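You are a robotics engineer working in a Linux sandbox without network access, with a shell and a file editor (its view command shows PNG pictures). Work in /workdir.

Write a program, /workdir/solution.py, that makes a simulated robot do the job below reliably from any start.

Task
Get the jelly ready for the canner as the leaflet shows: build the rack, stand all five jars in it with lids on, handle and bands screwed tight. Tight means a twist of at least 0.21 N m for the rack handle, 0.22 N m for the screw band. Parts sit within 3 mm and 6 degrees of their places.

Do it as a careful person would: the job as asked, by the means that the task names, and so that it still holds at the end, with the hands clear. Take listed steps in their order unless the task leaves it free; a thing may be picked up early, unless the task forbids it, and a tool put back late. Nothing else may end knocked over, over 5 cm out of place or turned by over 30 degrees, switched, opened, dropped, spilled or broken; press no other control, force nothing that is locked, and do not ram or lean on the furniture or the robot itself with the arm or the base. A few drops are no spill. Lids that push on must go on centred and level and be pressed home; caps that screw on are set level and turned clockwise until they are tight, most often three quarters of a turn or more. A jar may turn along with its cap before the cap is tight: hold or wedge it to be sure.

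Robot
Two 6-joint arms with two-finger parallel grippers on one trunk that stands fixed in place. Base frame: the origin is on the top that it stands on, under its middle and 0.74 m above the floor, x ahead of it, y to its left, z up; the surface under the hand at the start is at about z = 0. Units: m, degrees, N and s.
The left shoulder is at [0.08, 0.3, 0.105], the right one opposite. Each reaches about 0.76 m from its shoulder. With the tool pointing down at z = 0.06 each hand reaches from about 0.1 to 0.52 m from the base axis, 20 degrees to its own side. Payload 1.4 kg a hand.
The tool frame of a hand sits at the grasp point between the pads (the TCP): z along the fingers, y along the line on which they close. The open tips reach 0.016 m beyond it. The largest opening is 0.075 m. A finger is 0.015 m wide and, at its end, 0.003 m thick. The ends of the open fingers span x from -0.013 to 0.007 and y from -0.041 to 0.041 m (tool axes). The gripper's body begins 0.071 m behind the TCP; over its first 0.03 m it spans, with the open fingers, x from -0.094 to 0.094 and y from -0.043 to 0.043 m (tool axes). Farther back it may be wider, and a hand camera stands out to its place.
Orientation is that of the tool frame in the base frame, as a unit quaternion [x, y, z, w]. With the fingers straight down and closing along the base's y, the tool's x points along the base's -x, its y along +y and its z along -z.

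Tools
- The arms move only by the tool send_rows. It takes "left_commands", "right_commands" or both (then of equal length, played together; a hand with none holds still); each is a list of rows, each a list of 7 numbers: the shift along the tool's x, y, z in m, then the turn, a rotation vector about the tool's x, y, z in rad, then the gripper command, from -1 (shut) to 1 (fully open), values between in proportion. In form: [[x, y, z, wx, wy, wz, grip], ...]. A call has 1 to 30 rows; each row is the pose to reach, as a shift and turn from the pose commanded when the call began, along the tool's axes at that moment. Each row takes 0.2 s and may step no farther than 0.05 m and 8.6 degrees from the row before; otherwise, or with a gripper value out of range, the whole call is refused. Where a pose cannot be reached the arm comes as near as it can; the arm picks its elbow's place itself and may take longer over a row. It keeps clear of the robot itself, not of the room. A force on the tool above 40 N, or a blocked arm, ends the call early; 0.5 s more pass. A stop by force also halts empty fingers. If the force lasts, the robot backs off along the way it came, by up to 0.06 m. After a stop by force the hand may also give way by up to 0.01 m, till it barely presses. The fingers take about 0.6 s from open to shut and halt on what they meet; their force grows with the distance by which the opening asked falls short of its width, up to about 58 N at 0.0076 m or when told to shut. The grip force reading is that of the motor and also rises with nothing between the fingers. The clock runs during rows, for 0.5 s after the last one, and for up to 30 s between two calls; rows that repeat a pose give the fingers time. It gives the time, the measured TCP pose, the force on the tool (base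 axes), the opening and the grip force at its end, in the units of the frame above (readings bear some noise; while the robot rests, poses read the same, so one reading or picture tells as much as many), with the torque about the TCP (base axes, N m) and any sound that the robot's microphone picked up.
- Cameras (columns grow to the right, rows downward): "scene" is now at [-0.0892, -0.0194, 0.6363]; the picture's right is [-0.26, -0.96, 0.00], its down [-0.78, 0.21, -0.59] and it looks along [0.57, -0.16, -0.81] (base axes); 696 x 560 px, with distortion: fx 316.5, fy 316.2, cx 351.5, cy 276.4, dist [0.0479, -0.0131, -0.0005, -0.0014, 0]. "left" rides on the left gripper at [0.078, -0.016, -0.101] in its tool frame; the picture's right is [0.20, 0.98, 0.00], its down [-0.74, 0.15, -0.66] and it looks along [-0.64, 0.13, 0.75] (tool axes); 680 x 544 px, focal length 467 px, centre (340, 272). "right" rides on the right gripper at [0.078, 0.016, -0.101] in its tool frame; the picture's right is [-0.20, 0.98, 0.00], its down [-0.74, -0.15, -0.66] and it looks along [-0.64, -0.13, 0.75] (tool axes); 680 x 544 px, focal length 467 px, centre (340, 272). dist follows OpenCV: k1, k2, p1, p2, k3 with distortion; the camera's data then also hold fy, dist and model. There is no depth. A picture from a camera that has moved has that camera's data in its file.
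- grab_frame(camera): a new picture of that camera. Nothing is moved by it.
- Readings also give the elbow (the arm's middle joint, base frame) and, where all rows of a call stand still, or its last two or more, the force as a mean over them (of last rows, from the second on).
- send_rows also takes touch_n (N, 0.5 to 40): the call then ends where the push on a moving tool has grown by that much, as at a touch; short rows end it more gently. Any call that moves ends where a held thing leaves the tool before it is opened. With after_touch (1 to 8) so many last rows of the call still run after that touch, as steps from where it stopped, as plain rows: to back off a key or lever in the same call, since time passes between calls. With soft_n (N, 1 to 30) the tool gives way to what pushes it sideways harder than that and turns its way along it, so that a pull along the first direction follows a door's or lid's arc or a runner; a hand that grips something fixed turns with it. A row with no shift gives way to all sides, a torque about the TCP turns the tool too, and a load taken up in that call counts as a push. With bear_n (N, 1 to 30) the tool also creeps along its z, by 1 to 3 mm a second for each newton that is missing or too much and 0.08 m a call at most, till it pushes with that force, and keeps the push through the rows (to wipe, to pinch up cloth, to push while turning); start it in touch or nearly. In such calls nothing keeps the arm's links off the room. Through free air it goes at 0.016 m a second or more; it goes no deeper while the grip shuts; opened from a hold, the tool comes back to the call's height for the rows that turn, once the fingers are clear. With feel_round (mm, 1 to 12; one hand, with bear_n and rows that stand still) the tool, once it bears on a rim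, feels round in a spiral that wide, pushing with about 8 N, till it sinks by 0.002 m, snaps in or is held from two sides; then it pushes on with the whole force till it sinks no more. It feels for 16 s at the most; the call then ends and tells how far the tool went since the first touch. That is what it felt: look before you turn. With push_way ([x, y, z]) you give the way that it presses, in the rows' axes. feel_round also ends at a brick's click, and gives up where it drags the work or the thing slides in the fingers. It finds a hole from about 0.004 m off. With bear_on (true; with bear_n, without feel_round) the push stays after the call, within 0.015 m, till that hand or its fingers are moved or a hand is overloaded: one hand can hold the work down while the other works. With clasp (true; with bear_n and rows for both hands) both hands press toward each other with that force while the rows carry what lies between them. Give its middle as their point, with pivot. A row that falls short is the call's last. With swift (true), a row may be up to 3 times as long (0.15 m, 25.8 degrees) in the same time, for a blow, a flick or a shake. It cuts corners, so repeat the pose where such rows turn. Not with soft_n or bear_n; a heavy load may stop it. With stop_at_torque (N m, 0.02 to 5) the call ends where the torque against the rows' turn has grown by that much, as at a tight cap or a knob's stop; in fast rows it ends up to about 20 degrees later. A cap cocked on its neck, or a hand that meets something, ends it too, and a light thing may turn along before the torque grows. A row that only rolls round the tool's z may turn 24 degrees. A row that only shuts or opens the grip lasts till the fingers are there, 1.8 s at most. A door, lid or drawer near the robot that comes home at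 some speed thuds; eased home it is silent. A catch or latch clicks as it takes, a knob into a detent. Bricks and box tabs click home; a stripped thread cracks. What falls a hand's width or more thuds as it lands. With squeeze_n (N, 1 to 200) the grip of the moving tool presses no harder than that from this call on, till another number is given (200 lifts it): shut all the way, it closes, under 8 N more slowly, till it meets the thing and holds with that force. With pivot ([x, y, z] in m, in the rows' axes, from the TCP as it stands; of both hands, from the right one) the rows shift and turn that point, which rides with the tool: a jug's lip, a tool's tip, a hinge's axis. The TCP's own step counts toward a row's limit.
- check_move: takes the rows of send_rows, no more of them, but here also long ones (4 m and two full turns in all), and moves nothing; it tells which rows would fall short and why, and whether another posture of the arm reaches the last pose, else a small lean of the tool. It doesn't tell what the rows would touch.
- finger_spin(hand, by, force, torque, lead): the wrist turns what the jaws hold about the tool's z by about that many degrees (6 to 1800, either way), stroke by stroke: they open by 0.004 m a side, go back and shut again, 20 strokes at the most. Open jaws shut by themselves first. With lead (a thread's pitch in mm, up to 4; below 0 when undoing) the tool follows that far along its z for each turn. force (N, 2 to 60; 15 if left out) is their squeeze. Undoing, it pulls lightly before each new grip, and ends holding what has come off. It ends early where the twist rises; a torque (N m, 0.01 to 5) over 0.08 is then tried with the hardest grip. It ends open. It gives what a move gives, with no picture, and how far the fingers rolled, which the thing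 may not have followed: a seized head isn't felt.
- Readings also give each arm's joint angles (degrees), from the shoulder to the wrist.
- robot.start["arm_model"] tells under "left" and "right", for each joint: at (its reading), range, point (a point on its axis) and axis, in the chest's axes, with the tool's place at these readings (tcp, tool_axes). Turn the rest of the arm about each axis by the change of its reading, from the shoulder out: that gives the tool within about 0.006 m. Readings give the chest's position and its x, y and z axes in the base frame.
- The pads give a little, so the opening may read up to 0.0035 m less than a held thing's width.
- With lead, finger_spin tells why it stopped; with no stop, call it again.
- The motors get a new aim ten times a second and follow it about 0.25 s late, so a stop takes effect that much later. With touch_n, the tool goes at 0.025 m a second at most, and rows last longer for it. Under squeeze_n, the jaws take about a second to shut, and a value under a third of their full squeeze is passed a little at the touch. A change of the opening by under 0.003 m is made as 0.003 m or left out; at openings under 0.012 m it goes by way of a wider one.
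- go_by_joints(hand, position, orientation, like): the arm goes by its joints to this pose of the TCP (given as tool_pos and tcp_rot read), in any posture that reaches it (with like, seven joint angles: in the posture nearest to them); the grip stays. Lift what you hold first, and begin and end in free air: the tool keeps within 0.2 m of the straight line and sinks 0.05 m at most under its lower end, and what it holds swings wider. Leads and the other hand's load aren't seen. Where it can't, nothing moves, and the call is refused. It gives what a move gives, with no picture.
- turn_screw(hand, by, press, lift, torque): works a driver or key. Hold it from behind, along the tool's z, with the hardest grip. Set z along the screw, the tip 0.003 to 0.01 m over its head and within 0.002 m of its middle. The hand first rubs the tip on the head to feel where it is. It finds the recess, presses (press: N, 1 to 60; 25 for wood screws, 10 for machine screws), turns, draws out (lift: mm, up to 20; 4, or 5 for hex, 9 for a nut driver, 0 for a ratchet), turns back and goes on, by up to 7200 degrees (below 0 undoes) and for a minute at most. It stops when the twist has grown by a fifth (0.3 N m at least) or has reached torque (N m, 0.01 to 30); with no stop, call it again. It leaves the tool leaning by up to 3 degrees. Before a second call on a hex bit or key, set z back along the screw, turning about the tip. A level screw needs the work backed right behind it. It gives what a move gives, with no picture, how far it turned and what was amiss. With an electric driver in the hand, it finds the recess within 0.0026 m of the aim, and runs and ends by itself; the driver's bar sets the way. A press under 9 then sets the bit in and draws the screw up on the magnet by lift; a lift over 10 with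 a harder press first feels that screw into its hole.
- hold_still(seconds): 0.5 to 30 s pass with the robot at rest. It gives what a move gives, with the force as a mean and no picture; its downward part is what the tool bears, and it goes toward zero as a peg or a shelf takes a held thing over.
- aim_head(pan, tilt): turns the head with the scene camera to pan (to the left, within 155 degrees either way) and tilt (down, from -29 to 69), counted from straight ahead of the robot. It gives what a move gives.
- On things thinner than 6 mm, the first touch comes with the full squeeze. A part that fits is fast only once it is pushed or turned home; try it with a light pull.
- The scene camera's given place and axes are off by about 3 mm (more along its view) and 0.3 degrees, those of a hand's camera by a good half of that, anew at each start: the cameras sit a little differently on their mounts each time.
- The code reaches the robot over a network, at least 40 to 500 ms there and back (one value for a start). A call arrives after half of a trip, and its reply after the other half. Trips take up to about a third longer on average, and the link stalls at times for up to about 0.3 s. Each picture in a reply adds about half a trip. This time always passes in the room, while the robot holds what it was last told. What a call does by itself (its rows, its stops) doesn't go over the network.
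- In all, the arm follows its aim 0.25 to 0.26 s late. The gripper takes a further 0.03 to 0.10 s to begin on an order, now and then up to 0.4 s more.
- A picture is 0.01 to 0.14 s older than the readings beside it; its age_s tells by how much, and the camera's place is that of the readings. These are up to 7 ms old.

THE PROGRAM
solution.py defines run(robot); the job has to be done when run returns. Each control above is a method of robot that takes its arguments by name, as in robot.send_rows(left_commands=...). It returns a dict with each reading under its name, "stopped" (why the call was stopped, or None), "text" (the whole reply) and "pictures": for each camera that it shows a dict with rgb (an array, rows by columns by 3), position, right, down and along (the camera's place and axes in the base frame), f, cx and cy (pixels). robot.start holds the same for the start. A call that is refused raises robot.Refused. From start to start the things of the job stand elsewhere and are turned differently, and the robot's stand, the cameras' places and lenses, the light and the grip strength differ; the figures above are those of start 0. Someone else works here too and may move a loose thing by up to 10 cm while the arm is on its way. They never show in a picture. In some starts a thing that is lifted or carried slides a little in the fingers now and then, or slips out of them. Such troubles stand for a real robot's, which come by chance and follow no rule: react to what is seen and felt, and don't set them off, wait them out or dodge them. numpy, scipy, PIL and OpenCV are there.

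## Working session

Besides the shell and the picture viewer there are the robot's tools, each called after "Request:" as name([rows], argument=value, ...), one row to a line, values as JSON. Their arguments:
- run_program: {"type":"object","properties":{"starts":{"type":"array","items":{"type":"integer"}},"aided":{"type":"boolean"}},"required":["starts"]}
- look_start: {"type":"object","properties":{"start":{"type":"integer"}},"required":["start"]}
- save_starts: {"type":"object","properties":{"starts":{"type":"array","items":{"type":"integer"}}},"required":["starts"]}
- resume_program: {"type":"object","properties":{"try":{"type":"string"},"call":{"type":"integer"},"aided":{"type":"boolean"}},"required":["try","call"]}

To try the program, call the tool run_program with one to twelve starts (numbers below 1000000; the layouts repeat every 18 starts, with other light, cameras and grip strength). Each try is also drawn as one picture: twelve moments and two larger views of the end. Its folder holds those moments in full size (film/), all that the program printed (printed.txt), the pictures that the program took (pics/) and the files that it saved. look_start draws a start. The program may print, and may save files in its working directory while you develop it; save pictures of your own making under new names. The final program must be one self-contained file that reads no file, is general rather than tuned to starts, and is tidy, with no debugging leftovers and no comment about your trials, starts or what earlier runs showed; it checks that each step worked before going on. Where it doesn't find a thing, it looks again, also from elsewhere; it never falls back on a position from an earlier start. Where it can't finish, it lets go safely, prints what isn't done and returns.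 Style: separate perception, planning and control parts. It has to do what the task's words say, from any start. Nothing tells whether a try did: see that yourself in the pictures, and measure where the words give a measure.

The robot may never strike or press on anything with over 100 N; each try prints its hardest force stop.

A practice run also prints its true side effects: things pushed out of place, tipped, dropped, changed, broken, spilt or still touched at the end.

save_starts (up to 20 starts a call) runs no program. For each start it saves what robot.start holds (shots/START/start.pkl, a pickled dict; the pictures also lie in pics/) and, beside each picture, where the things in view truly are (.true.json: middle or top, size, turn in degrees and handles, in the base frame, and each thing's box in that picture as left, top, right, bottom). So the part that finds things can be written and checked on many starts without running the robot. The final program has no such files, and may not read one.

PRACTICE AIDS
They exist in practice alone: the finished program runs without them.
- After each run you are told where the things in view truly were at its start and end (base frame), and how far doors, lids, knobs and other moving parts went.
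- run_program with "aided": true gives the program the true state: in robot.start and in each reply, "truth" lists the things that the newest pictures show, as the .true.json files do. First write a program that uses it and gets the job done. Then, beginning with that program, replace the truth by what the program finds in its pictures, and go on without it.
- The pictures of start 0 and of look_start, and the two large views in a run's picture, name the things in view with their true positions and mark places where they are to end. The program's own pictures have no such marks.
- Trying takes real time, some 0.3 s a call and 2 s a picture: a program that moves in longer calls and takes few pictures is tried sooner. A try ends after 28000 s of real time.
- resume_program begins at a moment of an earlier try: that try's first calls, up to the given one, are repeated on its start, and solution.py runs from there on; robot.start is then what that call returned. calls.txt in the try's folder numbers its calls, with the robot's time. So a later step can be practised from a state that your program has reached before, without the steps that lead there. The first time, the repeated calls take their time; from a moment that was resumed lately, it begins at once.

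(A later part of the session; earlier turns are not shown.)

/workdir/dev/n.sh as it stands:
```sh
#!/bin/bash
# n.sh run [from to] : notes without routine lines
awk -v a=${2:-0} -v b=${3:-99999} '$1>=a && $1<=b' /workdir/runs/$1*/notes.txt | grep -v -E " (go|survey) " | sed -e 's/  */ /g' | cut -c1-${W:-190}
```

```bash
cd /workdir; W=160 dev/n.sh 047_start136 900 2000 | grep -E "SETBACK|HOP|set down|in hand" | cut -c1-130 | head -40; echo; grep -h -E "set down.*han" runs/04[467]*/notes.txt | grep -v "t9[0-9])\|t8[0-9])" | sed -E 's/.*set down//' | tr '\n' ';' | cut -c1-2600
```

```text
 902 #323 p104 HOP handle right grip1 lean-60 from (454,-357,8.9 t84) to None (355,-362,8.0 t0) cost 11.8 q[ 4 36 -11 -18 23 108]
 937 #333 p107 in hand handle fit=0.71 moved=(-4.0 0.8 1.2|-0.3 -1.6 -0.5)
 942 #335 p107 set down (355,-361,6.0 t1) T[han +3,-2 z7 y67 t2]
 946 #339 p108 HOP handle right grip0 lean15 from (355,-362,8.0 t0) to 0 (381,-160,46.0 t0) cost 1.4 q[-12 2 15 -32 0 -2]
 955 #342 p109 SETBACK the handle is not where it was take:2392 < install:2826 < attempt:3007
 1040 #362 p118 HOP handle right grip1 lean-60 from (341,-363,9.2 t86) to None (355,-362,8.0 t0) cost 11.4 q[ 5 -8 46 -52 24 78]
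 1074 #372 p121 in hand handle fit=0.72 moved=(-2.0 0.4 -1.7|-0.2 -2.3 -0.4)
 1079 #374 p121 set down (355,-363,5.9 t0) T[han +4,-3 z8 y-72 t2]
 1083 #378 p122 HOP handle right grip0 lean20 from (355,-362,8.0 t0) to 0 (380,-160,46.0 t0) cost 1.6 q[-12 -3 20 -38 -1 -2]
 1094 #382 p123 SETBACK the handle is not where it was take:2392 < install:2826 < attempt:3007
 1179 #402 p132 HOP handle right grip1 lean-60 from (353,-363,9.0 t86) to None (355,-362,8.0 t0) cost 13.0 q[ 5 -2 41 -49 25 80]
 1213 #412 p135 in hand handle fit=0.71 moved=(-1.7 0.7 -0.5|-0.2 -1.8 -0.4)
 1219 #414 p135 set down (356,-362,6.0 t1) T[han +4,-3 z8 y-123 t2]
 1223 #418 p136 HOP handle right grip0 lean10 from (355,-362,8.0 t0) to 0 (381,-159,46.0 t0) cost 2.6 q[-12 7 10 -27 0 -2]
 1232 #421 p137 SETBACK the handle is not where it was take:2392 < install:2826 < attempt:3007
 1317 #441 p146 HOP handle right grip1 lean-60 from (358,-365,7.2 t82) to None (355,-362,8.0 t0) cost 13.2 q[ 3 -1 39 -49 22 90]
 1351 #452 p149 in hand handle fit=0.49 moved=(0.6 0.6 0.3|-0.2 -1.4 -0.4)
 1351 #452 p149 in hand handle fit=0.73 moved=(-9.7 0.0 -9.3|-0.1 -9.7 -0.1)
 1357 #454 p149 set down (359,-366,12.5 t1) T[han +9,-2 z14 y-132 t10]
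 1362 #458 p150 HOP handle right grip0 lean15 from (355,-362,8.0 t0) to 0 (380,-160,46.0 t0) cost 2.6 q[-12 2 15 -32 0 -2]
 1372 #462 p151 SETBACK the handle is not where it was take:2392 < install:2826 < attempt:3007
 1457 #482 p160 HOP handle right grip1 lean90 from (302,-340,9.5 t87) to None (345,-447,24.0 t90) cost 17.2 q[ -1 16 19 -33 -8 -40
 1487 #492 p163 in hand handle fit=0.77 moved=(-0.4 0.3 0.8|-0.0 -0.3 0.1)
 1493 #494 p163 set down (344,-448,23.5 t90) T[han +2,-1 z-1 y-47 t88]
 1498 #498 p164 HOP handle right grip0 lean75 from (345,-447,24.0 t90) to None (430,-362,8.0 t0) cost 11.8 q[ -2 39 -11 -18 11 -46
 1529 #508 p167 in hand handle fit=0.82 moved=(1.2 0.6 0.8|-0.0 -1.3 0.1)
 1534 #510 p167 set down (428,-364,4.6 t1) T[han +1,-3 z7 y179 t4]
 1538 #514 p168 HOP handle right grip0 lean20 from (430,-362,8.0 t0) to 0 (381,-159,46.0 t0) cost 2.8 q[ -9 13 3 -36 0 0]
 1547 #517 p169 SETBACK the handle is not where it was take:2392 < install:2826 < attempt:3007
 1632 #539 p179 HOP handle right grip1 lean-60 from (447,-358,6.9 t87) to None (355,-362,8.0 t0) cost 14.0 q[ 5 34 -6 -21 26 106]
 1664 #550 p181 SETBACK the right arm was stopped: stopped in row 11 (right hand): the held thing left the tool; the commanded pos
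 1738 #571 p190 HOP handle right grip1 lean90 from (447,-381,16.0 t91) to None (345,-447,24.0 t90) cost 18.3 q[ 2 36 -11 -26 2 -65
 1772 #582 p193 in hand handle fit=0.74 moved=(0.2 0.4 -2.1|0.0 3.5 0.1)
 1777 #584 p193 set down (346,-447,23.7 t91) T[han +3,-2 z1 y-45 t87]
 1782 #588 p194 HOP handle right grip0 lean75 from (345,-447,24.0 t90) to None (430,-362,8.0 t0) cost 12.7 q[ -2 39 -11 -18 11 -46
 1814 #598 p197 in hand handle fit=0.79 moved=(0.6 0.2 1.0|0.0 -1.5 -0.1)
 1819 #600 p197 set down (427,-361,4.5 t1) T[han -0,+2 z7 y-125 t3]
 1823 #604 p198 HOP handle right grip0 lean10 from (430,-362,8.0 t0) to 0 (380,-159,46.0 t0) cost 3.8 q[-10 23 -11 -22 0 0]
 1832 #607 p199 SETBACK the handle is not where it was take:2392 < install:2826 < attempt:3007

 (356,-311,5.5 t1) T[han -0,-2 z8 y127 t1]; (280,-17,7.4 t1) T[han -0,+2 z8 y-59 t0]; (309,-1,-2.5 t1) T[han -3,+1 z0 y168 t2]; (412,-365,7.4 t1) T[han +1,+1 z8 y-70 t2]; (236,152,-3.0 t0) T[han -4,-2 z0 y-38 t0]; (442,-366,4.4 t1) T[han -0,-2 z8 y150 t2]; (386,-367,4.6 t1) T[han +4,-2 z8 y-152 t2]; (233,14,5.1 t0) T[han -1,+1 z8 y-52 t1]; (328,-226,8.4 t2) T[han +2,+1 z8 y121 t2]; (356,-318,5.5 t1) T[han +1,-2 z8 y136 t2]; (427,-318,5.3 t1) T[han -3,-0 z7 y-9 t4]; (427,-319,5.7 t1) T[han -3,+1 z7 y24 t4]; (205,-49,-2.7 t1) T[han -3,-2 z0 y85 t1]; (161,24,-2.5 t1) T[han -1,-3 z0 y-11 t0]; (297,-14,9.2 t1) T[han -4,+2 z8 y174 t2]; (384,304,1.1 t0) T[han -2,-1 z0 y-135 t0]; (355,41,0.7 t0) T[han -1,+4 z0 y-50 t1]; (268,-225,5.4 t2) T[han +1,+4 z5 y157 t2]; (281,-13,6.3 t1) T[han +3,+1 z8 y-41 t1]; (314,-2,0.2 t1) T[han -1,-1 z0 y6 t2]; (309,-3,-1.6 t1) T[han -7,-3 z0 y5 t0]; (427,-363,7.1 t1) T[han -2,+3 z8 y-70 t2]; (354,75,7.8 t0) T[han -2,+2 z8 y-58 t1]; (293,390,-3.1 t1) T[han -6,+1 z0 y3 t0]; (416,-306,5.4 t1) T[han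 -2,-3 z7 y158 t4]; (430,-300,-0.9 t0) T[han -3,+1 z0 y-99 t3]; (296,-156,6.5 t2) T[han +5,-2 z8 y-91 t1]; (339,-308,5.4 t2) T[han +4,-2 z8 y-110 t2]; (435,-308,18.5 t2) T[han +2,+0 z20 y-24 t2]; (354,38,-0.2 t0) T[han -3,+2 z0 y-49 t1]; (268,-232,0.6 t4) T[han +2,-0 z0 y136 t2]; (428,-305,4.6 t1) T[han -5,-2 z8 y117 t1]; (429,-304,9.6 t0) T[han -1,-2 z8 y117 t0]; (431,-304,10.1 t0) T[han -0,-2 z8 y116 t0]; (414,-377,5.3 t1) T[han -3,+1 z7 y144 t4]; (311,-257,1.9 t0) T[han -2,+1 z0 y163 t0]; (249,-227,-1.7 t1) T[han -5,+2 z0 y173 t2]; (310,-4,-3.3 t1) T[han -9,-3 z0 y-157 t2]; (248,-229,-1.5 t1) T[han -4,-1 z-1 y172 t2]; (307,-260,-3.2 t2) T[han -8,-2 z0 y163 t1]; (354,71,6.1 t1) T[han -4,+1 z8 y-57 t1]; (399,-363,4.6 t1) T[han -2,-0 z7 y147 t4]; (229,-136,7.1 t1) T[han +12,+2 z7 y-135 t10]; (426,-362,4.5 t0) T[han -0,-1 z7 y142 t3]; (427,-362,5.2 t1) T[han +1,+0 z8 y142 t1]; (427,-362,4.6 t1) T[han +1,+0 z7 y-126 t3]; (355,-361,6.0 t1) T[han +3,-2 z7 y67 t2]; (355,-363,5.9 t0) T[han +4,-3 z8 y-72 t2]; (356,-362,6.0 t1) T[han +4,-3 z8 y-123 t2]; (359,-366,12.5 t1) T[han +9,-2 z14 y-132 t10]; (428,-364,4.6 t1) T[han +1,-3 z7 y179 t4]; (427,-361,4.5 t1) T[han -0,+2 z7 y-125 t3]; (249,-117,4.1 t1) T[han -1,-1 z8 y-42 t0]; (189,-39,1.8 t1) T[han -1,+2 z0 y-51 t1]; (280,-26,6.4 t1) T[han +2,-0 z8 y-117 t1]; (444,-257,-2.5 t0) T[han +2,+2 z0 y-72 t1]; (400,-359,7.3 t1) T[han +1,-0 z8 y-114 t1]; (280,285,-0.8 t0) T[han -7,+1 z0 y-64 t1];
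```

```bash
cd /workdir && wc -l dev/src/* && cat dev/src/50_job.py
```

```text
    17 dev/src/00_head.py
   159 dev/src/10_kin.py
   215 dev/src/20_view.py
   261 dev/src/21_fit.py
    38 dev/src/22_hand.py
   157 dev/src/23_parts.py
    93 dev/src/24_survey.py
   274 dev/src/25_world.py
   223 dev/src/26_close.py
    81 dev/src/27_fallen.py
   217 dev/src/30_room.py
   285 dev/src/31_plan.py
   266 dev/src/40_arm.py
   366 dev/src/41_hand.py
   406 dev/src/50_job.py
  3058 total
# ---------------------------------------------------------------------------
# The job
# ---------------------------------------------------------------------------

ATTEMPTS, MOST_SETBACKS = 6, 40    # for one step in a row, and in all
FREE_RUN, MOST_RUN = np.radians([1100, 2400])    # turning of the handle: till it may get tight, and at most
MOST_WRINGS = 12    # strokes on a band while the other hand holds the jar
RUN_DOWN = np.radians(450)    # what a band takes from the top of its thread to the lid


class Job:
    def __init__(self, robot):
        self.link, self.world = Link(robot), World()
        self.hands = {side: Hand(self.link, side, self.world) for side in SIDES}
        self.head_home = self.head = tuple(robot.start['head pan, tilt'])
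        self.setbacks = 0
        self.shunned = Counter()    # extra costs of the grasps that have failed

    @property
    def planner(self):
        return Planner(self.world, {side: hand.model for side, hand in self.hands.items()}, self.shunned)

    def use(self, side):
        """One hand, with the other out of its way."""
        self.hands[opposite(side)].park()
        return self.hands[side]

    def park_both(self):
        for hand in self.hands.values():
            hand.park()

    # Looking about

    def head_view(self, pan=0, tilt=0):
        aim = self.head_home[0] + pan, min(self.head_home[1] + tilt, 68)
        if aim != self.head:
            self.head = aim
            self.link.call('aim_head', pan=aim[0], tilt=aim[1])
        view = View(self.link.picture('scene'))
        hide_robot(view, self.hands.values())
        return view

    def head_views(self):
        yield from (self.head_view(*aim) for aim in ((0, 0), (30, 8), (-30, 8), (0, -15)))

    def hand_views(self, side, tools, room):
        """Views from these poses, or from a little higher where something is in the way."""
        hand = self.hands[side]
        hand.opening = FULL_OPENING
        for tool in tools:
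            raised = (backed(tool, 0, rise) for rise in (0, 0.02, 0.04))
            if (free := next((tool for tool in raised if hand.mover.crowding(tool, room)[0] < 2), None)) is not None:
                self.use(side).go(free, room)
                yield hand.look()

    def views_of(self, middle):
        """Views of a spot from several sides, by the hand that is better placed for it."""
        tools = {side: list(plate_lookouts(hand.model, middle)) for side, hand in self.hands.items()}
        side = min(SIDES, key=lambda side: distance(BASES[side], middle) - min(len(tools[side]), 5))
        yield from self.hand_views(side, tools[side], Room(self.world.columns()))

    def rack_views(self):
        return self.views_of(self.world.rack[:3, 3])

    def all_views(self):
        """Views of the table, the likeliest to show something new first."""
        heads = self.head_views()
        for chosen, count in ((slice(1), 1), (slice(1, None), 3)):
            self.park_both()
            yield from itertools.islice(heads, count)
            for side, hand in self.hands.items():
                yield from self.hand_views(side, list(lookouts(hand.model))[chosen], Room(self.world.columns()))
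        yield from self.rack_views()

    def examine(self, kinds):
        """Looks at each doubtful part of these kinds from several sides, to see if it is there and how it lies."""
        world = self.world
        for part in [part for part in world.loose if part.doubtful and part.kind in kinds]:
            middle = part.middle * (1, 1, 0)
            views = list(self.views_of(middle))
            if found := len(views) > 1 and find_fallen(views, world, part.kind, middle):
                world.loose.remove(part)
                world.accept(found)
            else:
                world.lose(part)
            self.park_both()

    def search(self, kinds):
        """Looks about till no part of these kinds is missing."""
        world, views = self.world, self.all_views()
        while any(map(world.missing, kinds)) and (view := next(views, None)):
            world.update(view)
            note('survey', world=world)  #dev
            self.examine(kinds)
        for kind in filter(world.missing, kinds):
            if kind.paint and kind in world.upset:
                world.suspect(kind, world.rack[:3, 3])
                self.examine([kind])
            if not world.lying_about(kind):
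                world.pardon(kind)
        world.unsought -= set(kinds)

    def find_rack(self):
        """Looks afresh where the rack stands and how it is turned. Returns the view that showed it."""
        self.park_both()
        self.world.follow_plate(self.head_view())
        for view in self.rack_views():
            if locate_rack(view, self.world, wide=True) is not None:
                return view
        raise Setback("the rack doesn't show")

    # Getting ready

    def clear_view(self):
        """Lifts the hands and swings the arms aside."""
        for swing in (0, 1):
            for hand in self.hands.values():
                q = solve_joints(hand.side, parked(hand.side)) * (swing, 1, 1, 1, 1, 1)
                hand.drive(hand.q, q, 5 + 9 * swing)

    def find_table(self):
        for view in self.head_views():
            if self.world.find_furniture(view):
                self.world.update(view)
                note('survey', world=self.world)  #dev
                return
        raise Setback("the rack plate, the mats or the leaflet don't show")

    def calibrate(self):
        """Finds out, by looking at the plate in several postures, where the hands and their cameras truly are."""
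        middle, sightings, guesses = self.world.rack[:3, 3], [], {}
        room = Room([(outline, radius + 0.015, height + 0.025) for outline, radius, height in self.world.columns()])
        for side, hand in self.hands.items():
            views, count = [], len(sightings)
            for view in self.hand_views(side, plate_lookouts(hand.model, middle), room):
                views.append(view)
                if sighting := sight_plate(view, middle):
                    read = solve_joints(side, view.told @ inverse(camera_mount(side)))
                    sightings.append(dict(side=side, read=read, ways=hand.ways.copy(), plate=sighting[0]))
            hand.go(parked(side), room)
            if len(sightings) < count + 4 or (mount := find_mount(side, views)) is None:
                self.find_table()
                raise Setback(f"the {side} hand's camera doesn't show the plate and the fingers well enough")
            guesses[side] = ArmModel(side, mount, hand.model.home)
            hand.wood = np.median([view.wood for view in views], 0)
        models, plate, errors = calibrate(sightings, guesses, middle)
        note('calibrated', errors=errors * 1e3, moved=(plate[:2, 3] - middle[:2]) * 1e3, truth=('plate', plate))  #dev
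        if errors.max() > 0.004:
            self.find_table()
            raise Setback('the sightings of the plate disagree')
        for side, hand in self.hands.items():
            hand.model = models[side]
        self.world.rack = plate @ RACK_ON_PLATE

    # The steps of the leaflet

    def install(self, kind):
        """Gets one more part of a kind into the rack, by way of resting spots if need be."""
        world = self.world
        for _ in range(5):
            if kind not in world.unsought:
                world.update(self.head_view())
            self.examine([kind])
            if kind in world.unsought or not world.lying_about(kind):
                self.search([kind])
            if not world.open_places(kind):
                return
            if (hop := self.planner.next_hop(kind, world.open_places(kind))) is None:
                world.doubt(kind)
                raise Setback(f'no {kind.name} is within reach')
            note('HOP', kind.name, hop=hop)  #dev
            hand, hop.part.frame, place = self.use(hop.side), hop.frame, hop.spot.place
            with self.trying(kind, hop.side, hop.lean):
                hand.take(hop.part, hop.grip, hop.tool)
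                under = world.place_under(hop.part) if kind is BAND else None
                if under in world.open_places(BAND) and hand.jar_follows(under):
                    return hand.leave_in(under)
                hand.lift()
                if place is None:
                    hand.set_down(hop.spot)
                else:
                    hand.put_in(place, self.planner.seat_room(kind, place))
                    return self.check_seat(hand.look(), kind, place)
        raise Setback(f'the {kind.name} gets no nearer to its place')

    @contextmanager
    def trying(self, *grasp_key):
        """Makes a grasp less likely to be chosen again if what is done with it fails."""
        try:
            yield
        except Setback:
            self.shunned[grasp_key] += 0.6
            raise

    def check_seat(self, view, kind, place):
        """Makes sure that a part sits well in the rack. One that doesn't counts as loose again."""
        world = self.world
        stood = world.placed[kind, place]
        if not sits_well(kind, off := measure_seated(view, world, kind, place)):
            note('second look', kind.name, off=off)  #dev
            world.placed[kind, place] = stood
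            self.find_rack()
            offs = (measure_seated(view, world, kind, place) for view in self.rack_views())
            off = next((off for off in offs if off is not None), off)
        note('SEATED', kind.name, place=place, off=off, truth=(kind, world.rack @ world.seat(kind, place)), truth2=(JAR if kind in (LID, BAND) else 'plate', world.rack @ world.seat(kind, place)))  #dev
        if not sits_well(kind, off):
            world.unseat(kind, place)
            raise Setback(f"the {kind.name} doesn't sit well")

    @contextmanager
    def turning(self, kind, place):
        """Brings a hand to a part in the rack that is to be turned.

        Gives the hand, the part, the tool's pose in its frame and the angle of a stroke."""
        part = Part(kind, self.world.rack @ self.world.placed[kind, place])
        if (turning := self.planner.turning(kind, place, part.frame)) is None:
            raise Setback(f'no room to turn the {kind.name}')
        side, lean, tool, angle = turning
        note('TURNING', side, deg=np.degrees(angle), q=np.degrees(solve_joints(side, tool)))  #dev
        hand = self.use(side)
        hand.opening = kind.grips[0].width + TURNING_PLAY
        hold = inverse(part.frame) @ tool
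        with self.trying(kind, place, side, lean):
            for back in (0.025, 0.01):
                hand.go(backed(part.frame @ hold, back))
                if not hand.sight(part, place):
                    hand.retreat()
                    self.check_seat(hand.look(), kind, place)
                    raise Setback(f"the {kind.name} doesn't show in its place")
            yield hand, part, hold, angle

    def tighten_handle(self, place):
        """Screws the handle down, feeling for the twist, and bearing on the plate so that it doesn't turn along."""
        with self.turning(HANDLE, place) as (hand, part, hold, angle):
            for _ in range(int(MOST_RUN / angle)):
                self.world.handle_turn += angle
                near_end = self.world.handle_turn > FREE_RUN
                halts = np.linspace(0, angle, int(angle / 0.18) + 2 if near_end else 3)[1:]
                if hand.stroke(part, hold, halts, 14 if near_end else 6):
                    break
                hand.sight(part, place)
            else:
                raise Setback("the handle doesn't get tight")
        note('HANDLE TIGHT', total=np.degrees(self.world.handle_turn))  #dev
        self.world.tight.add((HANDLE, place))
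        hand.retreat(0.025)
        off = measure_seated(self.find_rack(), self.world, DIVIDER, place)
        note('SEATED clamped', off=off, truth=(DIVIDER, self.world.rack), truth2=('plate', self.world.rack))  #dev

    def run_down(self, place):
        """Screws a band down as far as it goes before the jar turns along, and makes sure that it has caught."""
        with self.turning(BAND, place) as (hand, part, hold, angle):
            count, high = int(np.ceil(RUN_DOWN / angle)), part.frame[2, 3]
            for _ in range(count):
                hand.stroke(part, hold, [RUN_DOWN / count], 8)
                hand.sight(part, place)
        note('RUN DOWN', high=1e3 * high, now=1e3 * part.frame[2, 3], truth=(BAND, part.frame))  #dev
        if part.frame[2, 3] > min(high - 0.002, BAND.seat):
            hand.seize(part, BAND.grips[0], part.frame @ hold)
            del self.world.placed[BAND, place]
            if not hand.jar_follows(place):
                raise Setback("the band hasn't caught its thread")
        self.world.seal(place, part.frame)
        if hand.cargo:
            hand.let_go()

    def tighten_band(self, place):
        """Lifts a jar by its band, tightens that while the other hand holds the glass, and stands the jar back."""
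        world = self.world
        jar = Part(SEALED_JAR, world.rack @ world.placed[SEALED_JAR, place])
        room = self.planner.seat_room(SEALED_JAR, place)
        for side, lean, tool in self.planner.lifts(place)[:5]:
            if meeting := self.planner.meeting(side, inverse(tool) @ jar.frame, room):
                break
        else:
            raise Setback('the hands find no place to meet')
        note('LIFT', side, lean=lean, q=np.degrees(solve_joints(side, tool)), meet=meeting[0] @ inverse(tool) @ jar.frame)  #dev
        twister, holder = self.use(side), self.hands[opposite(side)]
        with self.trying(SEALED_JAR, side, lean):
            twister.take(jar, SEALED_JAR.grips[0], tool, (0.03,))
            del world.placed[SEALED_JAR, place]
            twister.lift()
            twister.go(meeting[0])
            jar = self.hold_glass(holder, twister, meeting[1])
            hold = inverse(twister.cargo.frame)
            for _ in range(MOST_WRINGS):
                tight = twister.wring(holder)
                twister.grip_afresh(holder, jar, hold)
                if tight:
                    break
            else:
                raise Setback("the band doesn't get tight")
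            world.tight.add((SEALED_JAR, place))
            self.withdraw(holder)
            twister.put_in(place, room)
        self.check_seat(twister.look(), SEALED_JAR, place)

    def hold_glass(self, holder, carrier, hold):
        """Grips the jar that the other hand carries. Returns the jar as it is then."""
        carrier.see_cargo()
        jar = Part(SEALED_JAR, carrier.carried)
        holder.opening = GLASS_GRIP.opening
        holder.go(backed(jar.frame @ hold, APPROACH), self.room_beside(carrier))
        for back in (APPROACH / 2, 0):
            if (seen := locate_carried(holder.look(), carrier, jar.frame)) is not None:
                jar.frame = seen
            if back:
                holder.move(backed(jar.frame @ hold, back))
        holder.close_on(jar, GLASS_GRIP, jar.frame @ hold, GLASS_GRIP.squeeze)
        return Part(SEALED_JAR, carrier.carried)

    def room_beside(self, hand):
        return Room(self.world.columns(), hand.mover.body(hand.tool, hand.q))

    def withdraw(self, hand):
        """Takes an empty hand away from whatever it is at, and parks it."""
        if travel(hand.tool, parked(hand.side)) > 0.08:
            if hand.opening < hand.width - 0.003:
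                hand.press(0)
                hand.open(min(hand.width + 0.02, FULL_OPENING))
            hand.retreat(APPROACH)
            hand.go(parked(hand.side), self.room_beside(self.hands[opposite(hand.side)]))

    # Setbacks

    def recover(self):
        """Sets down what a hand still holds and gets both arms out of the way."""
        for hand in self.hands.values():
            if hand.cargo and hand.opening:
                hand.shut(hand.grip.squeeze)
            if hand.cargo and not hand.holds(hand.grip):
                self.world.drop(Part(hand.cargo.kind, hand.carried))
                hand.cargo, hand.load = None, 0.0
        for hand in sorted(self.hands.values(), key=lambda hand: hand.cargo is not None):
            if hand.cargo:
                with suppress(Setback):
                    hand.lift()
                if (spot := self.planner.nearest_rest(hand.side, hand.cargo, hand.grip)) is None:
                    raise Setback(f'no room to set the {hand.cargo.kind.name} down')
                hand.set_down(spot)
            self.withdraw(hand)

    def clear_up(self):
        """Recovers, if need be by putting a cargo down where it is. Returns whether the hands are clear."""
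        if any(self.attempt(self.recover) for _ in range(3)):
            return True
        for hand in self.hands.values():
            if hand.cargo:
                self.attempt(hand.abandon)
        return self.persist(self.recover)

    def attempt(self, step, *arguments):
        """Tries a step. Returns whether it has worked."""
        try:
            step(*arguments)
        except Setback as setback:
            self.setbacks += 1
            print(f'Setback: {setback}.')
            note('SETBACK', str(setback), trace=True)  #dev
            return False
        return True

    def persist(self, step):
        return any(self.attempt(step) for _ in range(ATTEMPTS))

    def steps_left(self):
        """The steps that can be taken now, in the leaflet's order."""
        screwing = {HANDLE: self.tighten_handle, BAND: self.run_down, SEALED_JAR: self.tighten_band}
        for kind in (SEALED_JAR, *KINDS):
            yield from ((screwing[kind], place) for place in self.world.not_tight(kind))
            if self.world.open_places(kind):
                yield self.install, kind

    def take_steps(self):
        """Takes step after step, leaving out those that keep failing. Returns whether the robot can go on."""
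        failures = Counter()
        while step := next((step for step in self.steps_left() if failures[step] < ATTEMPTS), None):
            if self.attempt(*step):
                del failures[step]
                continue
            failures[step] += 1
            if self.setbacks > MOST_SETBACKS or not self.clear_up():
                return False
            self.attempt(self.find_rack)
        return True

    def work(self):
        self.clear_view()
        if self.persist(self.find_table) and self.persist(self.calibrate):
            self.attempt(self.search, KINDS)
            if self.take_steps():
                self.take_steps()

    def finish(self):
        """Lets go, clears the hands and says what is left undone."""
        if self.world.rack is not None:
            self.clear_up()
        undone = self.world.undone()
        print('Not done: ' + '; '.join(undone) + '.' if undone else 'The rack is built and all five jars are sealed.')


def run(robot):
    job = Job(robot)
    watch(job)  #dev
    job.attempt(job.work)
    job.finish()
```

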